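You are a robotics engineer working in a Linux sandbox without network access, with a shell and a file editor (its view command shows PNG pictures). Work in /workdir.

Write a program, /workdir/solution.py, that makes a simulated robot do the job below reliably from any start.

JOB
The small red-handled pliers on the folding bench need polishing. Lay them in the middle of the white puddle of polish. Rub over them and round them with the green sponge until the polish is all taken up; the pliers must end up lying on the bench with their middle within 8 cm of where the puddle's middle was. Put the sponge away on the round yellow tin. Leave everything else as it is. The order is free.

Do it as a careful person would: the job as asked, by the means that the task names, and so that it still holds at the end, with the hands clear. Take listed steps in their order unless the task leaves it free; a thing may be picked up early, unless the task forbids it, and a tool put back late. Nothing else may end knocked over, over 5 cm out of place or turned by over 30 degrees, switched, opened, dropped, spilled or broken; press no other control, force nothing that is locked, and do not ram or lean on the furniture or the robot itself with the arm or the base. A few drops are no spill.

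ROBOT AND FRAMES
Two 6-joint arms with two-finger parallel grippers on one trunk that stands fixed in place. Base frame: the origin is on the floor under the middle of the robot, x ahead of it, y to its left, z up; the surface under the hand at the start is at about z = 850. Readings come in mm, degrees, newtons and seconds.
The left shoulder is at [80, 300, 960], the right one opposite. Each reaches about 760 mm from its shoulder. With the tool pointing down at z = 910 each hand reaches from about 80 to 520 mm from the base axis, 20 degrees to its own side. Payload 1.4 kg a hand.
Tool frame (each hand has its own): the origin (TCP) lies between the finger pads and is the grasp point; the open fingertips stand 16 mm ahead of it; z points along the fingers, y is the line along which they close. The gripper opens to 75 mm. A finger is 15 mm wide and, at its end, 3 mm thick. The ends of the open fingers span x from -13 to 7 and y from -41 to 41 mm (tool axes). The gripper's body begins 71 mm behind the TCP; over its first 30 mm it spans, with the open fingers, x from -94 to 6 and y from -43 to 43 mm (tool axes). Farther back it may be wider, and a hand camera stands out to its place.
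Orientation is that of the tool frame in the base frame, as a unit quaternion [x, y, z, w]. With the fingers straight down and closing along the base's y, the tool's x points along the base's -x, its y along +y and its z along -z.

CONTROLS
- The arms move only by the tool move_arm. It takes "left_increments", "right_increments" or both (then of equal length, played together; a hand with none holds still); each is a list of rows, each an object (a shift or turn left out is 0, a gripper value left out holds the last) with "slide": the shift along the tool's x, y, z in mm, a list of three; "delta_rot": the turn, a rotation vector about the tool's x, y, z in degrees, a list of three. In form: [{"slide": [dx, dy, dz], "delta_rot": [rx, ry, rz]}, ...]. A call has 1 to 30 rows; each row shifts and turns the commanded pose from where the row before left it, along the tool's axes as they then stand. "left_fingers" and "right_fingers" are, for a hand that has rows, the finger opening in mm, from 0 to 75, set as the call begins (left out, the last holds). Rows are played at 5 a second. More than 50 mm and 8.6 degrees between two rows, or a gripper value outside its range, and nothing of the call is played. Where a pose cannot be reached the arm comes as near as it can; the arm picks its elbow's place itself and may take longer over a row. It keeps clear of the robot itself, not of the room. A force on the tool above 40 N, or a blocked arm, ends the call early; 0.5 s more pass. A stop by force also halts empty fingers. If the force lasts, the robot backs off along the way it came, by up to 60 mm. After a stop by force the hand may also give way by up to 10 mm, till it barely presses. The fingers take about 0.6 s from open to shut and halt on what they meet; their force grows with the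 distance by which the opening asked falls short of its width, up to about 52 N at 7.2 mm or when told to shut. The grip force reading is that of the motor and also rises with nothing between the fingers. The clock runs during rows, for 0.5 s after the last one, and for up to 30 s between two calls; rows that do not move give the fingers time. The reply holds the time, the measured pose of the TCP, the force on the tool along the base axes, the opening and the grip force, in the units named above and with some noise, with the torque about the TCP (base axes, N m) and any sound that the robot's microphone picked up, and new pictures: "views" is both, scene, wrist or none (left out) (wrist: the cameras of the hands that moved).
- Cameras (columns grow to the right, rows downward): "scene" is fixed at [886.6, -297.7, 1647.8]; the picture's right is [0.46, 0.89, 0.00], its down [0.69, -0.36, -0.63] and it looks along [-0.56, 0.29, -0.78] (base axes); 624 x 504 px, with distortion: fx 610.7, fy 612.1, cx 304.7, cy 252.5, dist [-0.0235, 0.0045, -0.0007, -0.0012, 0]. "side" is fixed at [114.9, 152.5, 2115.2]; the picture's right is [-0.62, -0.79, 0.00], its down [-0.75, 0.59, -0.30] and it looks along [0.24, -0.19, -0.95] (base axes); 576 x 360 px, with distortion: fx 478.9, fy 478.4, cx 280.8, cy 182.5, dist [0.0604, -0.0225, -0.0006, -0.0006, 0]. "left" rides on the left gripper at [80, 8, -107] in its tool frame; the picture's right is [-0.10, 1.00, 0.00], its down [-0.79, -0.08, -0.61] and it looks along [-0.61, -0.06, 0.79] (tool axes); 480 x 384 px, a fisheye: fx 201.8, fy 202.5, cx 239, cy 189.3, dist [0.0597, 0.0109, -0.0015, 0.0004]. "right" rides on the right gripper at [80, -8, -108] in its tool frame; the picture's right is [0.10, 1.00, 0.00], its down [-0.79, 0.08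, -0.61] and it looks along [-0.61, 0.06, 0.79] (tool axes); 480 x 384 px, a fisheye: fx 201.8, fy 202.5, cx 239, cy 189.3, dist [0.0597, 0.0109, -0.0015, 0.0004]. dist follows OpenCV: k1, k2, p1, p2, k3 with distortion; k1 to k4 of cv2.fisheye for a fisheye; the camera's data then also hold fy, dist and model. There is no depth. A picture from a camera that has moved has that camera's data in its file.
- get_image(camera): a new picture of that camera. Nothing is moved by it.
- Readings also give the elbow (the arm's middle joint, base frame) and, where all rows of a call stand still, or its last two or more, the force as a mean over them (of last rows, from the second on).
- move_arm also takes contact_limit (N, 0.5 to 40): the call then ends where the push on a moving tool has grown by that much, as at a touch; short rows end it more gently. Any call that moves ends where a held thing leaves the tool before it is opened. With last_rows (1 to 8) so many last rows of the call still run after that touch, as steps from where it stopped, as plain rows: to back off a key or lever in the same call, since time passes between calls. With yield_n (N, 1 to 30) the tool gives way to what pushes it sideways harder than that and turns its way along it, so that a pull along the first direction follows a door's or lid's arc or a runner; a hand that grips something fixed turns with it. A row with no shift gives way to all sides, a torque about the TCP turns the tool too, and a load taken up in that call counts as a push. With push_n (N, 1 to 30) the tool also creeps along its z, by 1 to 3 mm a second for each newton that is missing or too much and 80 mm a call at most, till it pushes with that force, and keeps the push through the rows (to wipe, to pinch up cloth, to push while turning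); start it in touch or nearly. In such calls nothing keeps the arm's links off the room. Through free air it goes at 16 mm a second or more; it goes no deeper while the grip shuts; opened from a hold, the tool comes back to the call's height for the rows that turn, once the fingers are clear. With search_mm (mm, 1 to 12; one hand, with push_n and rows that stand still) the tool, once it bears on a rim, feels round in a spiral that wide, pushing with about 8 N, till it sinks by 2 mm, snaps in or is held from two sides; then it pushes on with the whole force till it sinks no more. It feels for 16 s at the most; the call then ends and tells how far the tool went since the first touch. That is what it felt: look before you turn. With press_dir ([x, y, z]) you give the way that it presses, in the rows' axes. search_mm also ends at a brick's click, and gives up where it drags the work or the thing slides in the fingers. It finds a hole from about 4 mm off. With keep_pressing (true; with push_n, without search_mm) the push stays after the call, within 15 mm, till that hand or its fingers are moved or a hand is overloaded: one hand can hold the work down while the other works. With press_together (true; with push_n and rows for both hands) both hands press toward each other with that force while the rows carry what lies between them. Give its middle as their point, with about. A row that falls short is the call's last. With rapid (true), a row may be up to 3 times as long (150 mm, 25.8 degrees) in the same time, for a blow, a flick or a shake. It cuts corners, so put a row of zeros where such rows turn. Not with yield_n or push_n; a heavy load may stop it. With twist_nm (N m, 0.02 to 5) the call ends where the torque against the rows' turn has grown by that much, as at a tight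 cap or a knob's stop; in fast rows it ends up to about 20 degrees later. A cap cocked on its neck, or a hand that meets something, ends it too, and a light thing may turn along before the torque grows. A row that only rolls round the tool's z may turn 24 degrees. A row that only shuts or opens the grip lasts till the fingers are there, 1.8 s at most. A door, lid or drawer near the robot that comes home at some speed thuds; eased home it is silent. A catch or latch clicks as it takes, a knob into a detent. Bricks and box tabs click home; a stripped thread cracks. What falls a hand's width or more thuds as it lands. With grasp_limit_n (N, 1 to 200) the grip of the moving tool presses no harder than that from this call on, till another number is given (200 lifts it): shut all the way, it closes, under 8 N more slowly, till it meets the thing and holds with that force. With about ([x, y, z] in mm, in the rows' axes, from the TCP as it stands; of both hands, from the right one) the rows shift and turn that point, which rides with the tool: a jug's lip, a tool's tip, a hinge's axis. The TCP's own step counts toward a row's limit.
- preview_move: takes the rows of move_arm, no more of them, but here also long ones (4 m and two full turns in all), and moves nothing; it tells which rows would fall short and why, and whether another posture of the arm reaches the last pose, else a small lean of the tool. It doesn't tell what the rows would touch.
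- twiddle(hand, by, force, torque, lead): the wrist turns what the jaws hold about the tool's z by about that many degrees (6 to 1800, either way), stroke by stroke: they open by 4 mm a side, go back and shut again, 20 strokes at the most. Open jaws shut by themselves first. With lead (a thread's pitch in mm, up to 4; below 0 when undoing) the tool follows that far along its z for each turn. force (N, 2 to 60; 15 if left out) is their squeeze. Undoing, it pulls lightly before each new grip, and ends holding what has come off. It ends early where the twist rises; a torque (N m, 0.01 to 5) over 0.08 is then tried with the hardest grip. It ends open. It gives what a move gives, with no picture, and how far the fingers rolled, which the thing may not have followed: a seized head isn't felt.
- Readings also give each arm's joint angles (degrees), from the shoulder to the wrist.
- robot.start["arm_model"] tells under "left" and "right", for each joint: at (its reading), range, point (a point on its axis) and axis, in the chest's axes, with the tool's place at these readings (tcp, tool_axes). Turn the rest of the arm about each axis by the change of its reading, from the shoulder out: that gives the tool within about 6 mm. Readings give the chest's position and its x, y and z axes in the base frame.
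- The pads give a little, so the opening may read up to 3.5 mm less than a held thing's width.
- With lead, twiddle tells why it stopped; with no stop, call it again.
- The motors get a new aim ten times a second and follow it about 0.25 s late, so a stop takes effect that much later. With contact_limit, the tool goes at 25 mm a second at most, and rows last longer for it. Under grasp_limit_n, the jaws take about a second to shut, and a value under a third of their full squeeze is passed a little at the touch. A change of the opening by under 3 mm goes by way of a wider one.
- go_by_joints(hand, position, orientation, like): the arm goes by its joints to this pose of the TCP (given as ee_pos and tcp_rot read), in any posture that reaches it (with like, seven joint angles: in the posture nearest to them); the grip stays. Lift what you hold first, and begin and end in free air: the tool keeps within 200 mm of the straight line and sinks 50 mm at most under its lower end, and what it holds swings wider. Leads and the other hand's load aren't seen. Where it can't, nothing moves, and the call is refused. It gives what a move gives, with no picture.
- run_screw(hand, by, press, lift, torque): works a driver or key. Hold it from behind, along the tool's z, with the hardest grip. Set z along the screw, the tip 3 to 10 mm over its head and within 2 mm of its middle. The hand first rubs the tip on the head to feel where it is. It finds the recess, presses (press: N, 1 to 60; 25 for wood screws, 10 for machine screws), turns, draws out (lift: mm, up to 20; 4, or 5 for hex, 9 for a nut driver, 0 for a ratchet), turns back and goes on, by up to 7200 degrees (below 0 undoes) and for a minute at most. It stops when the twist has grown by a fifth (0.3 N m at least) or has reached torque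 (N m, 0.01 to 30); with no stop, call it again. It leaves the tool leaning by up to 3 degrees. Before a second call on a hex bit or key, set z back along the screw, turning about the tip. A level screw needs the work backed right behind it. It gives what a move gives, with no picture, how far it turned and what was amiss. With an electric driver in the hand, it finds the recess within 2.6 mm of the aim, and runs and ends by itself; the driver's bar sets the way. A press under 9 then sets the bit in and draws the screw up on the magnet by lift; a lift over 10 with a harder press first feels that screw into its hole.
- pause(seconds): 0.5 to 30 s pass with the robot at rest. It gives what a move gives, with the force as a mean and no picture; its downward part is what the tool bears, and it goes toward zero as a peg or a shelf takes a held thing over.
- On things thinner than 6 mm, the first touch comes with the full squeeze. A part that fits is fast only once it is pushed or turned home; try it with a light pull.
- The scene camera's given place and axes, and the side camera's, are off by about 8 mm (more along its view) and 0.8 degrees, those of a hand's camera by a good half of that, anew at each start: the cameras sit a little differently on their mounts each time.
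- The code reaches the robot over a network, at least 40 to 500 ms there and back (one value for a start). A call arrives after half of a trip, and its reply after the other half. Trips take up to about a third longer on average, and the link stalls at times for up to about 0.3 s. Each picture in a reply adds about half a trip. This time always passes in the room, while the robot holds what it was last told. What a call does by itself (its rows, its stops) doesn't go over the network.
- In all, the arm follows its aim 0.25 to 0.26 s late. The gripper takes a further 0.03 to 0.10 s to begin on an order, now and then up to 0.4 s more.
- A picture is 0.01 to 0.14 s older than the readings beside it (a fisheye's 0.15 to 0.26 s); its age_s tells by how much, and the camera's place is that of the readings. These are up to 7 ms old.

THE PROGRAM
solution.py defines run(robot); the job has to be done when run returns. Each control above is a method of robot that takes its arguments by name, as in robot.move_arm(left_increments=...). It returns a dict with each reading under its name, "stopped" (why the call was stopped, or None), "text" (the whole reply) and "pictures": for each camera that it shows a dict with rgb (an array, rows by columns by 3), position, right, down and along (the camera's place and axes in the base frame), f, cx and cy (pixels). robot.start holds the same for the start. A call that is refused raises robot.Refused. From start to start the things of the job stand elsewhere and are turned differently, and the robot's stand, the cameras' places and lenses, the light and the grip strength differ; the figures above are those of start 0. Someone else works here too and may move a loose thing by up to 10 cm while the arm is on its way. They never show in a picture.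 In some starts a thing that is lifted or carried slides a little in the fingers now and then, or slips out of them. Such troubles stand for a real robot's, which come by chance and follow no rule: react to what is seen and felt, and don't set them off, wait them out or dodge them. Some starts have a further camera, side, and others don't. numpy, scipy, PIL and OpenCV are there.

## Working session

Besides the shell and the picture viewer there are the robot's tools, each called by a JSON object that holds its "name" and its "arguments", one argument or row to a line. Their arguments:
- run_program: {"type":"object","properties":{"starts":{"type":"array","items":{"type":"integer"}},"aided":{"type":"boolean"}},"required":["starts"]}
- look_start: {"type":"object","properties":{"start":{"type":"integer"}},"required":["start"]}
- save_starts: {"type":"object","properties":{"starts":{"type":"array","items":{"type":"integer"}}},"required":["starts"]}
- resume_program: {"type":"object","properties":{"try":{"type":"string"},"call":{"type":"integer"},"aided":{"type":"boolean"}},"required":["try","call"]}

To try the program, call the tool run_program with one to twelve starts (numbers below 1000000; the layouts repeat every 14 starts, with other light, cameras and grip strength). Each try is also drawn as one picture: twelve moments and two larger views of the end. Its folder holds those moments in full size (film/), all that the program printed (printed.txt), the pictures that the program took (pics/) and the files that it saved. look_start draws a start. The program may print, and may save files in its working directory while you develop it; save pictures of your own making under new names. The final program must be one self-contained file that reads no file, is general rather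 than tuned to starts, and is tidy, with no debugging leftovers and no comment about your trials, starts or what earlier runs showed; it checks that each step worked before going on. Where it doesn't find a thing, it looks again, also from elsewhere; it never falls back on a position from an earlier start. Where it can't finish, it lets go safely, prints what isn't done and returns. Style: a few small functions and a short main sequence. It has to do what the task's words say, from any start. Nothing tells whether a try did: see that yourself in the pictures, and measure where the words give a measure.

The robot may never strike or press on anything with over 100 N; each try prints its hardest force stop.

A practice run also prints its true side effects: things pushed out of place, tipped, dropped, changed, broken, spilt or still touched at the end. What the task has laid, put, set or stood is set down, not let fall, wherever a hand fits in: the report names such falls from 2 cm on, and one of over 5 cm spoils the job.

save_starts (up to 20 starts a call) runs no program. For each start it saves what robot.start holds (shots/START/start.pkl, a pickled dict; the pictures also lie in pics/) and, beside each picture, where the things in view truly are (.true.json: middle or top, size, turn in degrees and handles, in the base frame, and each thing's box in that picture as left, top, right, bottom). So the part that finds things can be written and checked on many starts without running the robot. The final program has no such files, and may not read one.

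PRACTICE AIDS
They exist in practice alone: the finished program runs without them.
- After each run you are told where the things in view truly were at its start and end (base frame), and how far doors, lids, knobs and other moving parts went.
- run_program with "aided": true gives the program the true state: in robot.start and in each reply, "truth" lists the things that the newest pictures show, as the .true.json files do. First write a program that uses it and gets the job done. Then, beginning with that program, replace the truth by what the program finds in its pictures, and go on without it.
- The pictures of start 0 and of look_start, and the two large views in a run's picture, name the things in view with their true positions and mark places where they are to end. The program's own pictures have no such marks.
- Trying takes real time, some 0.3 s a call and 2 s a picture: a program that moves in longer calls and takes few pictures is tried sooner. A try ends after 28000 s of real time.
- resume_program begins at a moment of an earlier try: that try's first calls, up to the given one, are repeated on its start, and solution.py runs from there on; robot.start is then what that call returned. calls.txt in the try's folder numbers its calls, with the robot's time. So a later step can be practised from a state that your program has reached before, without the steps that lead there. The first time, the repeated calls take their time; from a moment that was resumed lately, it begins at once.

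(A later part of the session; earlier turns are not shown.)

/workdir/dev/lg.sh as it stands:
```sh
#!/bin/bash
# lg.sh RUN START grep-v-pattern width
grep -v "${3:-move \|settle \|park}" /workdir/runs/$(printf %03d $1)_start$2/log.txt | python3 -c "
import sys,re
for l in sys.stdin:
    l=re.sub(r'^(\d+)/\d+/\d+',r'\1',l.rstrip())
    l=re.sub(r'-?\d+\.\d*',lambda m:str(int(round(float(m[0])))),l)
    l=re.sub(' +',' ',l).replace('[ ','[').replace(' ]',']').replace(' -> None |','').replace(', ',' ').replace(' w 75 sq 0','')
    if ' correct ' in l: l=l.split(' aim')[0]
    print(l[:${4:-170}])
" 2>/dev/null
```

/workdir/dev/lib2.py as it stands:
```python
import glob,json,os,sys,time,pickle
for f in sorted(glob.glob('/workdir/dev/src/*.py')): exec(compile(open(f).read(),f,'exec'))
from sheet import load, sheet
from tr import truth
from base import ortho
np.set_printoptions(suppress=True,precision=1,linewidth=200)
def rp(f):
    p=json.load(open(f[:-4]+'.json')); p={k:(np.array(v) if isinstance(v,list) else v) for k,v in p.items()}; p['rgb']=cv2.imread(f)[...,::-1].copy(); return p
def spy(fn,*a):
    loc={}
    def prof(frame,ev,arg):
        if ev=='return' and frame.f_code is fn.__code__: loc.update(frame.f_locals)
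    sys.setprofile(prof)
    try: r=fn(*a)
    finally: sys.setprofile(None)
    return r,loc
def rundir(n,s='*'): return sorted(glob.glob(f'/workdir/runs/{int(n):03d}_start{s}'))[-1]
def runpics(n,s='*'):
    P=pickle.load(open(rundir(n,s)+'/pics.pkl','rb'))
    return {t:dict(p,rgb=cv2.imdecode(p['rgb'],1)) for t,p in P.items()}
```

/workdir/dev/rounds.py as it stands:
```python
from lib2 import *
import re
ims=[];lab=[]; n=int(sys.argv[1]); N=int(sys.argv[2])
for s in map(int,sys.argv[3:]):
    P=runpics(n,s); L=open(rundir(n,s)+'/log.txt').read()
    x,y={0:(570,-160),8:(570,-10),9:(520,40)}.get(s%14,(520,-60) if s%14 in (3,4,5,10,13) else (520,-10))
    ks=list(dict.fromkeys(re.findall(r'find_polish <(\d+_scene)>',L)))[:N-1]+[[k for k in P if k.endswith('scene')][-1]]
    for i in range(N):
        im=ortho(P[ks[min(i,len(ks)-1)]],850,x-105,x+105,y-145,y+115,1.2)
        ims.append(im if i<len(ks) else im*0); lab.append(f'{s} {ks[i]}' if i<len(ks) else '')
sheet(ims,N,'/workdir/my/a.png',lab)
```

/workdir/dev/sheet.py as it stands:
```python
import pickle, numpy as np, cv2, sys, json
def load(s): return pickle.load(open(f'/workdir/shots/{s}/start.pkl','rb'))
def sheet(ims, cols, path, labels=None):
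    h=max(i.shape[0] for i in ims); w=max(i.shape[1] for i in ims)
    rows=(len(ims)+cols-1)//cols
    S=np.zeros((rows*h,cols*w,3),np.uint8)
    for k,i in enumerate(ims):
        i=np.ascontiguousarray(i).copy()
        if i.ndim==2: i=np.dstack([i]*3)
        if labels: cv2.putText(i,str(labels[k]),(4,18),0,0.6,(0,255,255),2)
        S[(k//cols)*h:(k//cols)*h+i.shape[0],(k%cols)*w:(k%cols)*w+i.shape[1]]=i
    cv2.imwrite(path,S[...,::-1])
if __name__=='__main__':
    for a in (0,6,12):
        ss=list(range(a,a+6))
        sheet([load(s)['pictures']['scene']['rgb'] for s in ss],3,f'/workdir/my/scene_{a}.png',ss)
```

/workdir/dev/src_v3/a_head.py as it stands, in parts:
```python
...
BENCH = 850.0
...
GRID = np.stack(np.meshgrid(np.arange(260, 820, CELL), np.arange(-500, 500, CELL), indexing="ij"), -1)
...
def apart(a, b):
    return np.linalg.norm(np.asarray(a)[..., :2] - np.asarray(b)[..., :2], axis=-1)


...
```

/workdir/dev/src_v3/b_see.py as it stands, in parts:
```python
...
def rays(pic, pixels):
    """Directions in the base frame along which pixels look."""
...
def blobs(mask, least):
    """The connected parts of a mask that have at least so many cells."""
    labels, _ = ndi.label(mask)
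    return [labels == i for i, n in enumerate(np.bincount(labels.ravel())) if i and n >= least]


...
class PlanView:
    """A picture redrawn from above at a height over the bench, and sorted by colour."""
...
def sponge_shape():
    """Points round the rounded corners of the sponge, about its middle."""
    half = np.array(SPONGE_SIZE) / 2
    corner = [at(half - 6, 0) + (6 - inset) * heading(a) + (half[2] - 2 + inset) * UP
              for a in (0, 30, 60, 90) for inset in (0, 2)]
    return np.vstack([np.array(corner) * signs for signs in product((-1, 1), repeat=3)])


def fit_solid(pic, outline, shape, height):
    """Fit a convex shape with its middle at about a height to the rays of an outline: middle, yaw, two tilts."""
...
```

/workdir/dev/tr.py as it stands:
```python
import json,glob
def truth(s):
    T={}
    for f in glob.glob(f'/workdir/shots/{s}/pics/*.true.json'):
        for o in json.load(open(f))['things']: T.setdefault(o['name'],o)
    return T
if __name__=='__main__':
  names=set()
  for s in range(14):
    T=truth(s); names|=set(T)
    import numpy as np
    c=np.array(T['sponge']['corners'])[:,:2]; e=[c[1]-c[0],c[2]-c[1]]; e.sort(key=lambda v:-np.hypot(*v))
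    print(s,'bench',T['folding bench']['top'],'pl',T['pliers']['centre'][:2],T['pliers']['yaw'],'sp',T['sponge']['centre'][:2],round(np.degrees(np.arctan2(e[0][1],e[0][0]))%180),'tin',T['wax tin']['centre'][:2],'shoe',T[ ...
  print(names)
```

{"name": "run_program", "arguments": {
  "starts": [14,15,16,20,21,22,24,25],
  "aided": true
}}

```text
start 14: the program ran to its end; ended at 540 s after 230 calls; force stops 0; side effects: none; picture: runs/020_start14/film.png
truly, at the start (base frame, mm): pliers middle [454.0, -261.0, 858.0], turned 3.0 degrees; folding bench top [738.0, -400.0, 850.0], turned -90.0 degrees; sponge middle [462.0, 93.0, 866.0]; wax tin middle [687.0, 18.0, 859.0], turned 64.0 degrees; shoe middle [558.0, 281.0, 887.0], turned -90.0 degrees; shoe middle [558.0, 399.0, 887.0], turned -90.0 degrees; shoe dryer dial middle [788.0, 155.0, 914.0], turned to 0.0 degrees (shut 0.0, open 90.0)
truly, at the end (base frame, mm): pliers middle [573.0, -160.0, 858.0], turned -41.0 degrees; folding bench top [738.0, -400.0, 850.0], turned -90.0 degrees; sponge middle [685.0, 23.0, 884.0]; wax tin middle [687.0, 18.0, 859.0], turned 64.0 degrees; shoe middle [558.0, 281.0, 887.0], turned -90.0 degrees; shoe middle [558.0, 399.0, 887.0], turned -90.0 degrees
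truly, parts that move: shoe dryer dial turns from 0 (shut) to 90 (open) degrees: 0 at the start, 0 to 0 on the way, 0 at the end; shoe dryer lid turns from 0 (shut) to 100 (open) degrees: -0 at the start, -0 to -0 on the way, -0 at the end

start 15: the program ran to its end; ended at 324 s after 193 calls; force stops 0; side effects: none; picture: runs/020_start15/film.png
truly, at the start (base frame, mm): pliers middle [404.0, -184.0, 858.0], turned -166.0 degrees; folding bench top [688.0, -250.0, 850.0], turned -90.0 degrees; sponge middle [474.0, 156.0, 866.0]; wax tin middle [594.0, 300.0, 859.0], turned 160.0 degrees; shoe middle [508.0, 431.0, 887.0], turned -90.0 degrees; shoe middle [508.0, 549.0, 887.0], turned -90.0 degrees; shoe dryer dial middle [738.0, 305.0, 914.0], turned to 0.0 degrees (shut 0.0, open 90.0); ironing pad middle [578.0, -650.0, 854.0], turned -90.0 degrees; tea towel middle [578.0, -653.0, 859.0], its own corners [[429.0, -456.0, 859.0], [429.0, -818.0, 862.0], [709.0, -837.0, 860.0], [708.0, -476.0, 865.0]], 100% lying open
truly, at the end (base frame, mm): pliers middle [526.0, 43.0, 858.0], turned 174.0 degrees; folding bench top [688.0, -250.0, 850.0], turned -90.0 degrees; sponge middle [606.0, 298.0, 884.0]; wax tin middle [594.0, 300.0, 859.0], turned 160.0 degrees; shoe middle [508.0, 431.0, 887.0], turned -90.0 degrees; shoe middle [508.0, 549.0, 887.0], turned -90.0 degrees
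truly, parts that move: shoe dryer dial turns from 0 (shut) to 90 (open) degrees: 0 at the start, 0 to 0 on the way, 0 at the end; shoe dryer lid turns from 0 (shut) to 100 (open) degrees: -0 at the start, -0 to -0 on the way, -0 at the end
Trouble: the pliers are not where they were seen.

start 16: the program ran to its end; ended at 356 s after 223 calls; force stops 0; side effects: pliers is still touched; pliers/arm is still touched; wax sponge is still touched; picture: runs/020_start16/film.png
truly, at the start (base frame, mm): pliers middle [525.0, -188.0, 858.0], turned 39.0 degrees; folding bench top [688.0, -250.0, 850.0], turned -90.0 degrees; sponge middle [381.0, 97.0, 866.0]; wax tin middle [613.0, 244.0, 859.0], turned -37.0 degrees; shoe middle [508.0, 431.0, 887.0], turned -90.0 degrees; shoe middle [508.0, 549.0, 887.0], turned -90.0 degrees; shoe dryer dial middle [738.0, 305.0, 914.0], turned to 0.0 degrees (shut 0.0, open 90.0); ironing pad middle [578.0, -650.0, 854.0], turned -90.0 degrees; tea towel middle [578.0, -653.0, 859.0], its own corners [[429.0, -456.0, 859.0], [429.0, -818.0, 862.0], [709.0, -837.0, 860.0], [708.0, -476.0, 865.0]], 100% lying open
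truly, at the end (base frame, mm): pliers middle [525.0, 42.0, 859.0], turned -7.0 degrees; folding bench top [688.0, -250.0, 850.0], turned -90.0 degrees; sponge middle [459.0, 189.0, 904.0]; wax tin middle [613.0, 244.0, 859.0], turned -37.0 degrees; shoe middle [508.0, 431.0, 887.0], turned -90.0 degrees; shoe dryer dial middle [738.0, 305.0, 914.0], turned to 0.0 degrees (shut 0.0, open 90.0); shoe middle [508.0, 549.0, 887.0], turned -90.0 degrees; rolled socks middle [850.0, -150.0, 880.0], turned 0.0 degrees
truly, parts that move: shoe dryer dial turns from 0 (shut) to 90 (open) degrees: 0 at the start, 0 to 0 on the way, 0 at the end
Trouble: the right hand was out of reach.
Trouble: the right hand was out of reach.
Trouble: the right hand was out of reach.
Trouble: the right hand was out of reach.
Trouble: the right hand was out of reach.
Trouble: the right hand was out of reach.
Trouble: the right hand was out of reach.
Not done: taking up all the polish.
Trouble: the left hand was out of reach.
Trouble: the right hand was out of reach.
Trouble: the left hand was out of reach.
Trouble: the left hand was out of reach.
Trouble: the left hand was out of reach.
Trouble: the left hand was out of reach.
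Trouble: the left hand was out of reach.
Not done: putting the sponge on the tin.
Trouble: the pliers cannot be seen.
Trouble: the left hand was out of reach.
Trouble: the left hand was out of reach.
Trouble: the left hand was out of reach.
Trouble: the left hand was out of reach.
Trouble: the left hand was out of reach.
Trouble: the left hand was out of reach.
Not done: leaving the pliers where the puddle was.
Trouble: the left hand was out of reach.
Trouble: the right hand was out of reach.
Trouble: the left hand was out of reach.
Trouble: the left hand was out of reach.
Trouble: the left hand was out of reach.
Trouble: the left hand was out of reach.
Trouble: the left hand was out of reach.
Trouble: the right hand was out of reach.
Trouble: the left hand was out of reach.
Trouble: the left hand was out of reach.
Trouble: the left hand was out of reach.
Trouble: the left hand was out of reach.
Trouble: the left hand was out of reach.
Trouble: the left hand was out of reach.

start 20: the program ran to its end; ended at 522 s after 284 calls; force stops 0; side effects: none; picture: runs/020_start20/film.png
truly, at the start (base frame, mm): pliers middle [446.0, -265.0, 858.0], turned -167.0 degrees; folding bench top [688.0, -250.0, 850.0], turned -90.0 degrees; sponge middle [395.0, 20.0, 866.0]; wax tin middle [545.0, 241.0, 859.0], turned 117.0 degrees; shoe middle [508.0, 431.0, 887.0], turned -90.0 degrees; shoe middle [508.0, 549.0, 887.0], turned -90.0 degrees; shoe dryer dial middle [738.0, 305.0, 914.0], turned to 0.0 degrees (shut 0.0, open 90.0); ironing pad middle [578.0, -650.0, 854.0], turned -90.0 degrees; tea towel middle [578.0, -653.0, 859.0], its own corners [[429.0, -456.0, 859.0], [429.0, -818.0, 862.0], [709.0, -837.0, 860.0], [708.0, -476.0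, 865.0]], 100% lying open
truly, at the end (base frame, mm): pliers middle [509.0, -48.0, 858.0], turned 175.0 degrees; folding bench top [688.0, -250.0, 850.0], turned -90.0 degrees; sponge middle [549.0, 241.0, 884.0]; wax tin middle [545.0, 241.0, 859.0], turned 117.0 degrees; shoe middle [508.0, 431.0, 887.0], turned -90.0 degrees; shoe middle [508.0, 549.0, 887.0], turned -90.0 degrees
truly, parts that move: shoe dryer dial turns from 0 (shut) to 90 (open) degrees: 0 at the start, 0 to 0 on the way, 0 at the end; shoe dryer lid turns from 0 (shut) to 100 (open) degrees: -0 at the start, -0 to -0 on the way, -0 at the end
Trouble: the pliers are not where they were seen.
Trouble: the pliers slipped out of the right hand.
Trouble: the pliers slipped out of the right hand.
Trouble: the pliers slipped out of the right hand.

start 21: the program ran to its end; ended at 342 s after 214 calls; force stops 0; side effects: none; picture: runs/020_start21/film.png
truly, at the start (base frame, mm): pliers middle [433.0, -94.0, 858.0], turned 2.0 degrees; folding bench top [688.0, -250.0, 850.0], turned -90.0 degrees; sponge middle [483.0, 139.0, 866.0]; wax tin middle [684.0, 131.0, 859.0], turned 46.0 degrees; shoe middle [508.0, 431.0, 887.0], turned -90.0 degrees; shoe middle [508.0, 549.0, 887.0], turned -90.0 degrees; shoe dryer dial middle [738.0, 305.0, 914.0], turned to 0.0 degrees (shut 0.0, open 90.0); ironing pad middle [578.0, -650.0, 854.0], turned -90.0 degrees; tea towel middle [578.0, -653.0, 859.0], its own corners [[429.0, -456.0, 859.0], [429.0, -818.0, 862.0], [709.0, -837.0, 860.0], [708.0, -476.0, 865.0]], 100% lying open
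truly, at the end (base frame, mm): pliers middle [524.0, 13.0, 858.0], turned -5.0 degrees; folding bench top [688.0, -250.0, 850.0], turned -90.0 degrees; sponge middle [685.0, 132.0, 884.0]; wax tin middle [684.0, 131.0, 859.0], turned 46.0 degrees; shoe middle [508.0, 431.0, 887.0], turned -90.0 degrees; shoe middle [508.0, 549.0, 887.0], turned -90.0 degrees
truly, parts that move: shoe dryer dial turns from 0 (shut) to 90 (open) degrees: 0 at the start, 0 to 0 on the way, 0 at the end; shoe dryer lid turns from 0 (shut) to 100 (open) degrees: -0 at the start, -0 to -0 on the way, -0 at the end
Trouble: the sponge does not lie on the middle of the tin.

start 22: the program ran to its end; ended at 402 s after 216 calls; force stops 0; side effects: none; picture: runs/020_start22/film.png
truly, at the start (base frame, mm): pliers middle [494.0, -184.0, 858.0], turned 92.0 degrees; folding bench top [738.0, -250.0, 850.0], turned -90.0 degrees; sponge middle [436.0, 196.0, 866.0]; wax tin middle [570.0, 276.0, 859.0], turned 26.0 degrees; shoe middle [558.0, 431.0, 887.0], turned -90.0 degrees; shoe middle [558.0, 549.0, 887.0], turned -90.0 degrees; shoe dryer dial middle [788.0, 305.0, 914.0], turned to 0.0 degrees (shut 0.0, open 90.0); ironing pad middle [628.0, -650.0, 854.0], turned -90.0 degrees; tea towel middle [628.0, -653.0, 859.0], its own corners [[479.0, -456.0, 859.0], [479.0, -818.0, 862.0], [759.0, -837.0, 860.0], [758.0, -476.0, 865.0]], 100% lying open
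truly, at the end (base frame, mm): pliers middle [576.0, 30.0, 858.0], turned 2.0 degrees; folding bench top [738.0, -250.0, 850.0], turned -90.0 degrees; sponge middle [578.0, 277.0, 884.0]; wax tin middle [570.0, 276.0, 859.0], turned 26.0 degrees; shoe middle [558.0, 431.0, 887.0], turned -90.0 degrees; shoe middle [558.0, 549.0, 887.0], turned -90.0 degrees
truly, parts that move: shoe dryer dial turns from 0 (shut) to 90 (open) degrees: 0 at the start, 0 to 0 on the way, 0 at the end; shoe dryer lid turns from 0 (shut) to 100 (open) degrees: -0 at the start, -0 to -0 on the way, -0 at the end

start 24: the program ran to its end; ended at 361 s after 202 calls; force stops 0; side effects: none; picture: runs/020_start24/film.png
truly, at the start (base frame, mm): pliers middle [403.0, -222.0, 858.0], turned -166.0 degrees; folding bench top [688.0, -300.0, 850.0], turned -90.0 degrees; sponge middle [409.0, 110.0, 866.0]; wax tin middle [682.0, 118.0, 859.0], turned -103.0 degrees; shoe middle [508.0, 381.0, 887.0], turned -90.0 degrees; shoe middle [508.0, 499.0, 887.0], turned -90.0 degrees; shoe dryer dial middle [738.0, 255.0, 914.0], turned to 0.0 degrees (shut 0.0, open 90.0); ironing pad middle [578.0, -700.0, 854.0], turned -90.0 degrees; tea towel middle [578.0, -703.0, 859.0], its own corners [[429.0, -506.0, 859.0], [429.0, -868.0, 862.0], [709.0, -887.0, 860.0], [708.0, -526.0, 865.0]], 100% lying open
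truly, at the end (base frame, mm): pliers middle [538.0, -8.0, 858.0], turned 160.0 degrees; folding bench top [688.0, -300.0, 850.0], turned -90.0 degrees; sponge middle [683.0, 121.0, 884.0]; wax tin middle [682.0, 118.0, 859.0], turned -103.0 degrees; shoe middle [508.0, 381.0, 887.0], turned -90.0 degrees; shoe middle [508.0, 499.0, 887.0], turned -90.0 degrees
truly, parts that move: shoe dryer dial turns from 0 (shut) to 90 (open) degrees: 0 at the start, 0 to 0 on the way, 0 at the end; shoe dryer lid turns from 0 (shut) to 100 (open) degrees: -0 at the start, -0 to -0 on the way, -0 at the end

start 25: the program ran to its end; ended at 349 s after 200 calls; force stops 0; side effects: none; picture: runs/020_start25/film.png
truly, at the start (base frame, mm): pliers middle [585.0, -230.0, 858.0], turned 91.0 degrees; folding bench top [688.0, -250.0, 850.0], turned -90.0 degrees; sponge middle [462.0, 255.0, 866.0]; wax tin middle [636.0, 168.0, 859.0], turned 155.0 degrees; shoe middle [508.0, 431.0, 887.0], turned -90.0 degrees; shoe middle [508.0, 549.0, 887.0], turned -90.0 degrees; shoe dryer dial middle [738.0, 305.0, 914.0], turned to 0.0 degrees (shut 0.0, open 90.0); ironing pad middle [578.0, -650.0, 854.0], turned -90.0 degrees; tea towel middle [578.0, -653.0, 859.0], its own corners [[429.0, -456.0, 859.0], [429.0, -818.0, 862.0], [709.0, -837.0, 860.0], [708.0, -476.0, 865.0]], 100% lying open
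truly, at the end (base frame, mm): pliers middle [535.0, -14.0, 858.0], turned 42.0 degrees; folding bench top [688.0, -250.0, 850.0], turned -90.0 degrees; sponge middle [462.0, 255.0, 866.0]; wax tin middle [636.0, 168.0, 859.0], turned 155.0 degrees; shoe middle [508.0, 431.0, 887.0], turned -90.0 degrees; shoe middle [508.0, 549.0, 887.0], turned -90.0 degrees
truly, parts that move: shoe dryer dial turns from 0 (shut) to 90 (open) degrees: 0 at the start, 0 to 0 on the way, 0 at the end; shoe dryer lid turns from 0 (shut) to 100 (open) degrees: -0 at the start, -0 to -0 on the way, -0 at the end
Trouble: the pliers slipped out of the right hand.
Trouble: the pliers slipped out of the right hand.
Trouble: the sponge is not where it was seen.
Trouble: the sponge is not where it was seen.
Trouble: the sponge is not where it was seen.
Trouble: the sponge is not where it was seen.
Trouble: the sponge is not where it was seen.
Trouble: the sponge is not where it was seen.
Trouble: the sponge is not where it was seen.
Not done: rubbing over the pliers.
Trouble: the sponge is not where it was seen.
Trouble: the sponge is not where it was seen.
Trouble: the sponge is not where it was seen.
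Trouble: the sponge is not where it was seen.
Trouble: the sponge is not where it was seen.
Trouble: the sponge is not where it was seen.
Trouble: the sponge is not where it was seen.
Not done: rubbing round the pliers.
Trouble: the sponge is not where it was seen.
Trouble: the sponge is not where it was seen.
Trouble: the sponge is not where it was seen.
Trouble: the sponge is not where it was seen.
Trouble: the sponge is not where it was seen.
Trouble: the sponge is not where it was seen.
Trouble: the sponge is not where it was seen.
Not done: taking up all the polish.
Trouble: the sponge is not where it was seen.
Trouble: the sponge is not where it was seen.
Trouble: the sponge is not where it was seen.
Trouble: the sponge is not where it was seen.
Trouble: the sponge is not where it was seen.
Trouble: the sponge is not where it was seen.
Trouble: the sponge is not where it was seen.
Not done: putting the sponge on the tin.
```

```bash
cd /workdir/runs; for d in 020_start*; do echo $d; grep "OVER 2" $d/log.txt | sed -n '1,2p;9,10p' | sed "s/array//g; s/np.float64//g; s/np.int64//g; s/[(),']//g; s/  */ /g; s/\.[0-9]*//g"; grep check_sponge $d/log.txt | cut -c1-150; done; cd ../dev; python3 rounds.py 20 6 14 15 16 20 21 22 24 25
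```

```text
020_start14
OVER 2 62 sponge [51 20 27 ] pliers [ 0 -17 8 ]
OVER 2 63 sponge [91 32 24 ] pliers [ 0 -17 8 ]
OVER 2 90 sponge [50 21 29 ] pliers [ 0 -17 8 ]
OVER 2 91 sponge [94 34 23 ] pliers [ 1 -18 8 ]
202/492/1319   check_sponge  ([695.9  26.  885. ],155.7,rot[ 0.2 -0.2  0. ])
020_start15
OVER 2 63 sponge [54 10 33 ] pliers [6 9 8 ]
OVER 2 64 sponge [95 4 29 ] pliers [9 7 8 ]
OVER 2 91 sponge [52 10 31 ] pliers [10 6 8 ]
OVER 2 92 sponge [94 4 30 ] pliers [11 5 8 ]
185/317/964   check_sponge  ([631.9 309.  889.3],-0.2,rot[-4.3 -6.  -0.2])
020_start16
OVER 2 61 sponge [ 64 -10 31 ] pliers [ 16 -16 8 ]
OVER 2 62 sponge [114 -14 30 ] pliers [ 18 -17 8 ]
OVER 2 89 sponge [ 63 -10 31 ] pliers [ 20 -17 8 ]
OVER 2 90 sponge [125 -11 30 ] pliers [ 20 -17 8 ]
020_start20
OVER 2 99 sponge [88 9 35 ] pliers [29 16 9 ]
OVER 2 100 sponge [138 6 25 ] pliers [33 13 8 ]
OVER 2 127 sponge [85 10 32 ] pliers [33 13 8 ]
OVER 2 128 sponge [146 10 27 ] pliers [33 13 8 ]
277/515/1239   check_sponge  ([543.9 225.6 882.4],-6.0,rot[ 0.8 -0.5  0. ])
020_start21
OVER 2 57 sponge [63 10 31 ] pliers [ 10 -10 8 ]
OVER 2 58 sponge [126 13 25 ] pliers [ 10 -10 8 ]
OVER 2 85 sponge [62 10 32 ] pliers [ 11 -11 8 ]
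OVER 2 86 sponge [126 13 30 ] pliers [ 11 -11 8 ]
175/286/846   check_sponge  ([670.9 108.1 880.4],-16.0,rot[-0.7  1.5  0. ])
179/292/855     !! check_sponge: the sponge does not lie on the middle of the tin
206/333/938   check_sponge  ([675.7 112.9 886.6],162.7,rot[-2.8 -1.1 -0. ])
020_start22
OVER 2 87 sponge [30 1 30 ] pliers [-10 -6 8 ]
OVER 2 88 sponge [75 -1 31 ] pliers [-9 -8 8 ]
OVER 2 115 sponge [31 0 31 ] pliers [-7 -8 8 ]
OVER 2 116 sponge [83 1 32 ] pliers [-7 -8 8 ]
209/396/1025   check_sponge  None
020_start24
OVER 2 63 sponge [58 -7 35 ] pliers [9 4 8 ]
OVER 2 64 sponge [113 -13 30 ] pliers [11 1 8 ]
OVER 2 91 sponge [58 -6 40 ] pliers [12 1 8 ]
OVER 2 92 sponge [121 -8 35 ] pliers [12 1 8 ]
195/351/953   check_sponge  ([690.3 130.9 874.4],-15.3,rot[ 1.8  3.7 -0.1])
020_start25
```

View /workdir/my/a.png

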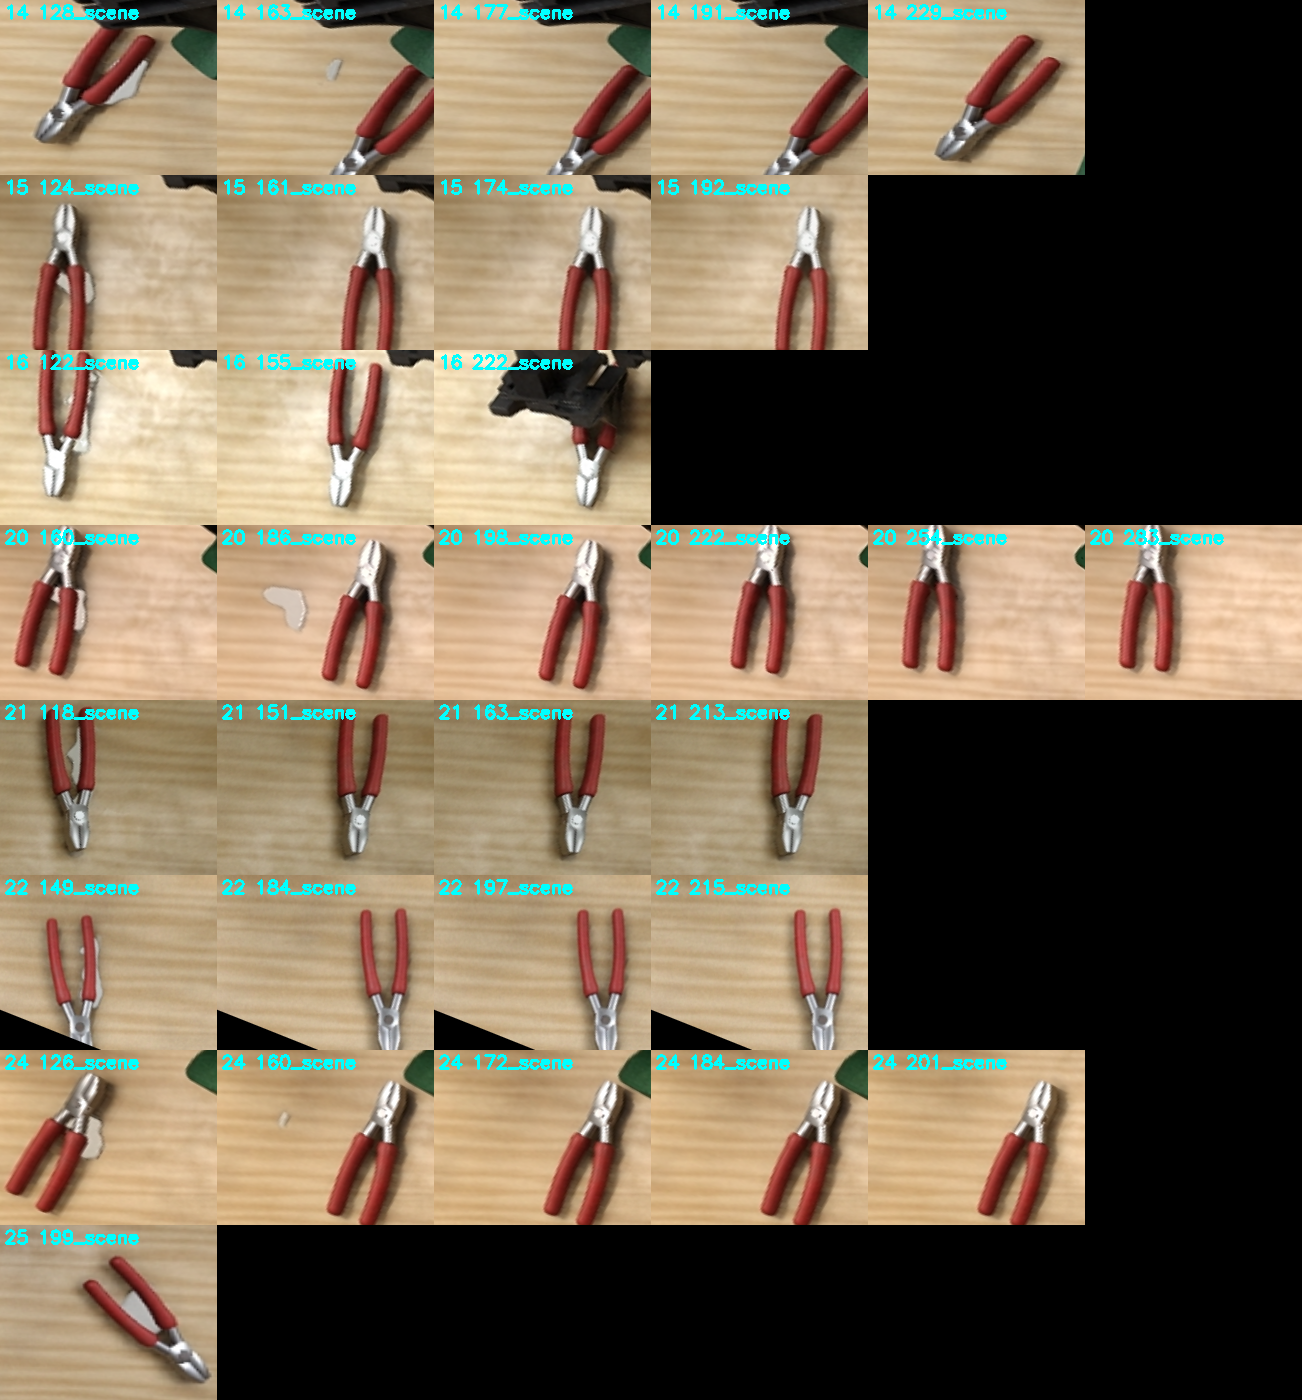

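```bash
cd /workdir/dev; ./lg.sh 20 16 "zzz" 230 | grep -v "TRUE\|-> \[\]" | awk '$1>=150' | grep -m1 -B24 -A6 "was out of reach"; echo; ./lg.sh 20 25 "move \|park" 170 | grep -m1 -B12 "sponge is not"; echo;  ./lg.sh 20 21 "move \|park" 150 | grep -m1 -B26 "does not lie" | grep "find\|TRUE"
```

```text
159 settle right [491 12 935 -8 45 0] 8 aim [491 12 935 -8 45 0] lag [1 0 -2] F [4 3 0]
160 look right -> <160_right> | aim [491 12 935 -8 45 0] lag [1 0 -2] F [4 4 0] cam [0 1 2]
160 find_pliers <160_right> ([516 8 858],-8,1) -> ([515 8 860],-7,0)
160 correct right [1 0 -2]
161 move right aim [491 11 907 -7 45 0] lag [1 0 -6] F [5 6 1]
161 settle right [491 11 907 -7 45 0] 8 aim [491 11 907 -7 45 0] lag [1 0 -6] F [5 6 1]
162 look right -> <162_right> | aim [491 11 907 -7 45 0] lag [1 0 -6] F [5 4 1] cam [0 0 2]
162 find_pliers <162_right> ([516 8 858],-7,1) -> ([515 7 858],-7,0)
162 correct right [1 1 0]
163 move right aim [491 11 892 -7 45 0] lag [0 -1 -7] F [3 5 0]
164 move right aim [491 12 898 -7 45 0] lag [-1 -3 -11] F [-1 -1 -3]
165 move right aim [492 14 902 -7 45 0] lag [0 -1 -6] F [-1 -2 -2]
165 settle right [491 11 892 -7 45 0] 3 aim [492 14 902 -7 45 0] lag [0 -1 -6] F [-1 -2 -2]
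166 move right aim [491 12 882 -7 45 0] lag [1 1 1] F [3 3 1]
167 move right aim [490 10 852 -7 45 0] lag [2 3 10] F [4 4 3]
167 touch_down right [491 11 865] aim [490 10 852 -7 45 0] lag [2 3 10] F [4 4 3]
169 fingers right 0 aim [490 10 852 -7 45 0] lag [3 1 9] w 52 sq 35 F [0 0 3]
170 move right aim [492 11 906 -7 45 0] lag [-4 -3 -12] w 52 sq 35 F [-4 -4 -3]
171 move right aim [491 43 897 -7 45 0] lag [-4 -4 -8] w 52 sq 35 F [-5 -8 -3]
171 settle right [491 43 897 -7 45 0] 15 aim [491 43 897 -7 45 0] lag [-4 -4 -8] w 52 sq 35 F [-5 -8 -3]
172 move right aim [495 47 882 -7 45 0] lag [-6 -5 -10] w 52 sq 35 F [-4 -5 -2]
173 !! text (call 173): right hand out of reach approached as far as the arm can: row 2 (row 2: the arm would meet the other arm; short by 7 mm and 0 degrees)
174 !! text (call 174): right hand out of reach approached as far as the arm can: row 1 (row 1: the arm would meet the other arm; short by 9 mm and 1 degrees)
175 !! text (call 175): right hand out of reach approached as far as the arm can: row 1 (row 1: the arm would meet the other arm; short by 9 mm and 1 degrees)
175 !! move: the right hand was out of reach
175 stand_back
175 draw_sponge_back
176 move left aim [442 181 927 -7 40 0] lag [1 2 -2] w 29 sq 13 F [2 -1 0]
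176 retire right
177 !! text (call 177): right hand out of reach approached as far as the arm can: row 1 (row 1: the arm would meet the other arm; short by 8 mm and 0 degrees)
177 !! move: the right hand was out of reach

63 lay_pliers -> ([533 18 858],44,1)
63 rub_over
63 take_sponge
64 find_sponge <64_scene> 18 -> ([465 263 884],63,rot[0 0 0])
64 find_sponge <64_scene> -> ([464 289 866],62,rot[0 0 0])
64 find_sponge <64_scene> -> ([464 289 866],62,rot[0 0 0])
64 plan_sponge [464 289 866] 62 -> ((6,8,0,40,0),62)
66 settle left [461 284 949 62 40 0] 8 aim [461 284 949 62 40 0] lag [-1 0 4] F [1 0 1]
67 look left -> <67_left> | aim [461 284 949 62 40 0] lag [-1 0 4] F [1 1 2] cam [-7 -3 10]
67 find_sponge <67_left> 18 -> None
67 find_sponge <67_left> -> None
67 find_sponge <67_left> -> None
67 !! take_sponge: the sponge is not where it was seen

165 find_tin <165_scene> -> [676 112 868]
166 TRUE sponge [660 45 922] [942]
167 find_tin_closely <167_left> -> [671 111 867]
168 TRUE sponge [675 130 899] [918]
169 TRUE sponge [677 129 910] [929]
170 TRUE sponge [675 130 895] [914]
171 TRUE sponge [680 130 886] [905]
173 TRUE sponge [680 130 884] [900]
175 find_sponge <175_left> 18 -> ([671 108 880],-16,rot[-1 2 0])
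177 find_tin <177_scene> -> None
178 find_tin <178_side> -> None
179 find_sponge <179_scene> 18 -> None
179 find_sponge <179_scene> -> ([664 134 866],-17,rot[-1 0 0])
179 find_sponge <179_scene> -> ([664 134 866],-17,rot[-1 0 0])
```

```bash
cd /workdir/dev; ./lg.sh 20 16 "zzz" 330 | grep -v "TRUE\|-> \[\]" | awk '$1>=177 && $1<=194' | grep "text\|move left\|move right" | sed 's/out of reach approached as far as the arm can//; s/the arm would meet the other arm/MEET/g' | cut -c1-200; python3 - <<'EOF'
from lib2 import *
P=runpics(20,16); Q=runpics(20,25)
f=sorted(glob.glob(rundir(20,16)+'/film/*'))[-1]
ims=[cv2.imread(f)[...,::-1],P['222_scene']['rgb'],P['223_side']['rgb'],Q['64_scene']['rgb'],Q['67_left']['rgb'],runpics(20,21)['179_scene']['rgb']]
sheet([cv2.resize(i,(520,int(520*i.shape[0]/i.shape[1]))) for i in ims],3,'/workdir/my/a.png')
EOF
```

```text
177 !! text (call 177): right hand : row 1 (row 1: MEET; short by 8 mm and 0 degrees)
178 move left aim [442 181 927 -7 40 0] lag [1 2 -2] w 29 sq 13 F [2 -1 0]
179 !! text (call 179): right hand : row 1 (row 1: MEET; short by 7 mm and 0 degrees)
180 move left aim [442 181 927 -7 40 0] lag [1 1 -1] w 29 sq 13 F [3 -2 0]
181 !! text (call 181): right hand : row 1 (row 1: MEET; short by 8 mm and 0 degrees)
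182 move left aim [442 181 927 -7 40 0] lag [1 1 -1] w 29 sq 12 F [2 -1 0]
183 !! text (call 183): right hand : row 1 (row 1: MEET; short by 7 mm and 0 degrees)
184 move left aim [442 181 927 -7 40 0] lag [1 1 -1] w 29 sq 13 F [2 -2 0]
185 !! text (call 185): right hand : row 1 (row 1: MEET; short by 8 mm and 0 degrees)
186 move left aim [442 181 927 -7 40 0] lag [1 1 -1] w 29 sq 13 F [2 -2 1]
187 !! text (call 187): right hand : row 1 (row 1: MEET; short by 8 mm and 0 degrees)
189 !! text (call 189): left hand : row 2 (row 2: MEET; short by 15 mm and 0 degrees)
190 !! text (call 190): left hand : row 1 (row 1: MEET; short by 22 mm and 0 degrees)
191 !! text (call 191): left hand : row 1 (row 1: MEET; short by 24 mm and 0 degrees)
192 move left aim [442 181 927 -7 40 0] lag [2 1 -4] w 29 sq 12 F [4 -2 1]
193 !! text (call 193): right hand : row 1 (row 1: MEET; short by 5 mm and 0 degrees)
194 !! text (call 194): left hand : row 1 (row 1: MEET; short by 5 mm and 0 degrees)
```

View /workdir/my/a.png

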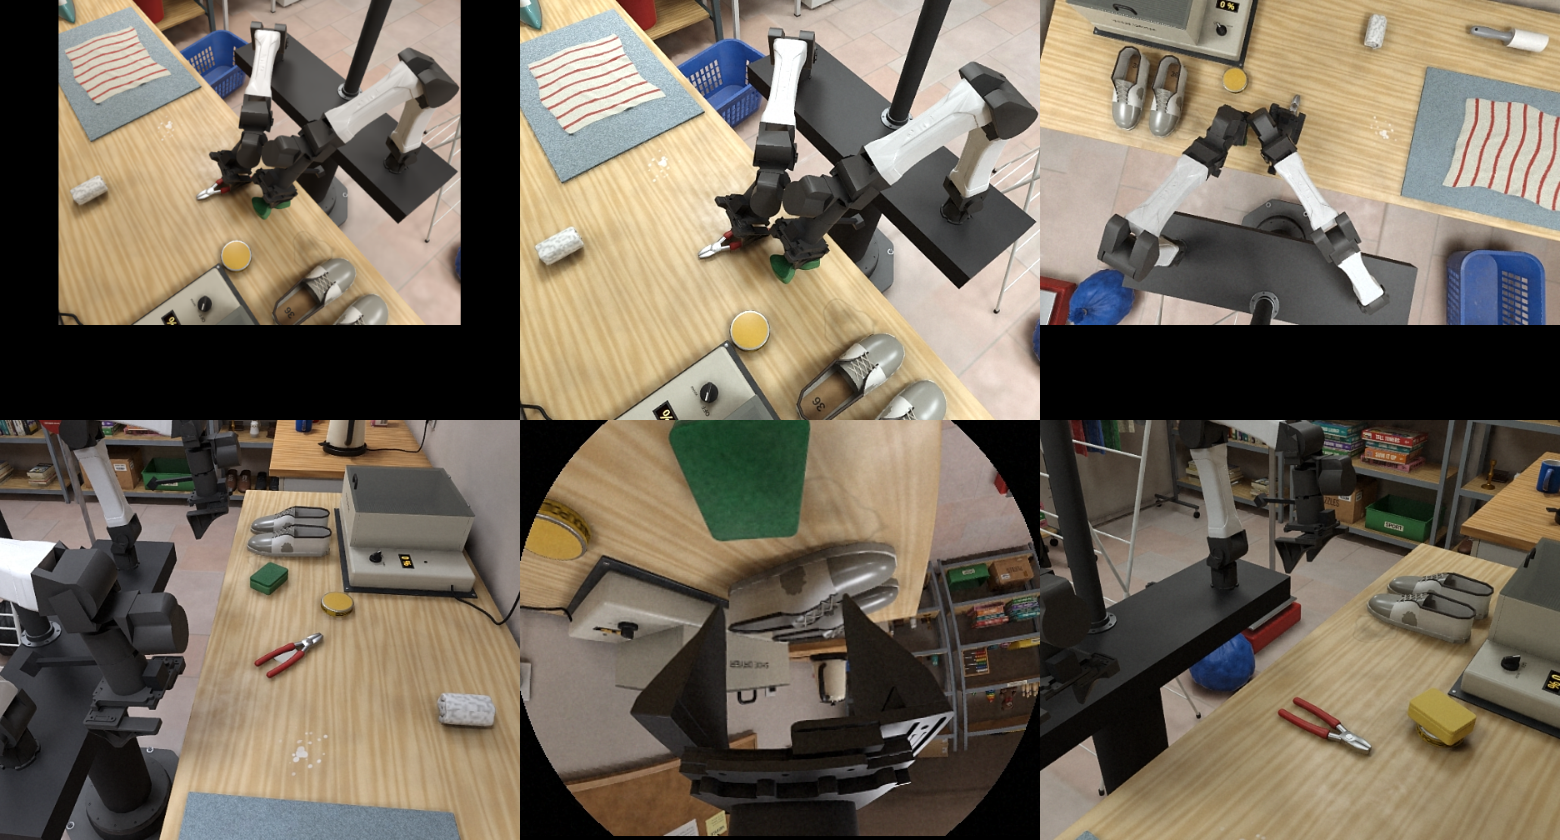

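```bash
cd /workdir/dev; cat > t_sp2.py <<'EOF'
from lib2 import *
import re
def cands(pic,h):
    rgb = cv2.GaussianBlur(pic["rgb"].astype(np.float32), (0, 0), 0.7) * PlanView(pic).gain
    out=[]
    for c in (is_green,is_yellow):
        mask=ndi.binary_closing(ndi.binary_opening(c(rgb)), iterations=5)
        for blob in sorted(blobs(mask, 150), key=np.sum)[-3:]:
            outline = max(cv2.findContours(np.uint8(blob), cv2.RETR_EXTERNAL, cv2.CHAIN_APPROX_NONE)[0], key=len)
            fit = fit_solid(pic, rays(pic, outline), sponge_shape(), BENCH + h)
            error = 2 * np.sqrt(np.mean(fit.fun ** 2)) * np.linalg.norm(fit.x[:3] - pic["position"]) / pic["f"]
            if (fit.x[:2] > GRID[0, 0]).all() and (fit.x[:2] < GRID[-1, -1]).all(): out.append((c.__name__[3:],round(error,1),fit.x[:2].round(),blob))
    return out
if __name__=='__main__':
  T_,F_=[],[]
  for s in range(0,60,2):
    T=truth(s); P=load(s)['pictures']
    for c in ('scene','side'):
        for n,e,x,b in cands(P[c],16): (T_ if apart(x,T['sponge']['centre'])<50 else F_).append((e,n,s,c,int(apart(x,T['wax tin']['centre'])),int(apart(x,T['sponge']['centre']))))
  print('true',np.percentile([t[0] for t in T_],[50,90,100]),'pos err',np.percentile([t[5] for t in T_],[50,90,100])); print('false',[(float(f[0]),)+f[1:5] for f in sorted(F_)[:8]])
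  ims=[]
  for d in sorted(glob.glob('/workdir/runs/01[67]_start*')+glob.glob('/workdir/runs/020_start*')):
    s=int(d.split('start')[1]); n=d.split('/')[-1][:3]; P=runpics(n,s); o=[]
    for k in list(P)[-2:]:
        C=sorted(cands(P[k],34),key=lambda c:c[1])
        o.append((C[0][0],float(C[0][1])) if C else None)
        if C and C[0][1]>2.8:
            b=C[0][3]; im=P[k]['rgb'].copy(); im[b&~ndi.binary_erosion(b)]=(255,0,255); y,x=np.array(ndi.center_of_mass(b),int); im=np.pad(im,((60,60),(60,60),(0,0)))
            ims.append(cv2.resize(im[y:y+120,x:x+120],None,fx=2,fy=2))
    print(n,s,o,end=' | ')
  sheet(ims,7,'/workdir/my/a.png')
EOF
python3 t_sp2.py
```

```text
true [ 1.9  4.2 32.9] pos err [10.  21.1 39. ]
false [(11.9, 'yellow', 18, 'side', 10), (13.0, 'yellow', 0, 'side', 9), (13.1, 'yellow', 14, 'side', 10), (13.1, 'yellow', 40, 'side', 8), (13.2, 'yellow', 32, 'side', 13), (13.2, 'yellow', 56, 'side', 13), (13.3, 'yellow', 10, 'side', 4), (13.3, 'yellow', 28, 'side', 16)]
016 0 [('yellow', 2.8), ('yellow', 3.2)] | 016 1 [('yellow', 1.7), ('yellow', 4.2)] | 016 10 [('green', 3.3), ('green', 1.6)] | 016 11 [('yellow', 2.9), ('yellow', 1.8)] | 016 12 [('yellow', 2.6), ('yellow', 4.2)] | 016 13 [('green', 1.0), ('green', 1.3)] | 016 2 [('green', 3.9), ('green', 1.0)] | 016 4 [('green', 2.0), ('green', 1.7)] | 016 5 [('yellow', 2.1), ('yellow', 1.9)] | 016 6 [('yellow', 2.0), ('yellow', 1.5)] | 017 0 [('yellow', 2.6), ('yellow', 2.9)] | 017 12 [('yellow', 3.1), ('yellow', 2.2)] | 017 13 [('green', 1.1), ('green', 1.5)] | 017 3 [('green', 2.0), ('green', 1.6)] | 017 4 [('yellow', 8.9), ('yellow', 1.9)] | 017 5 [('yellow', 2.4), ('yellow', 2.0)] | 017 9 [('yellow', 3.2), ('yellow', 1.7)] | 020 14 [('green', 1.4), ('green', 1.9)] | 020 15 [('yellow', 1.3), ('yellow',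 4.5)] | 020 16 [('yellow', 18.6), ('yellow', 16.9)] | 020 20 [('green', 1.6), ('green', 1.8)] | 020 21 [('yellow', 3.5), ('yellow', 1.6)] | 020 22 [('yellow', 2.0), ('yellow', 3.0)] | 020 24 [('green', 1.3), ('green', 2.0)] | 020 25 [('green', 1.9), ('green', 2.5)] | 
```

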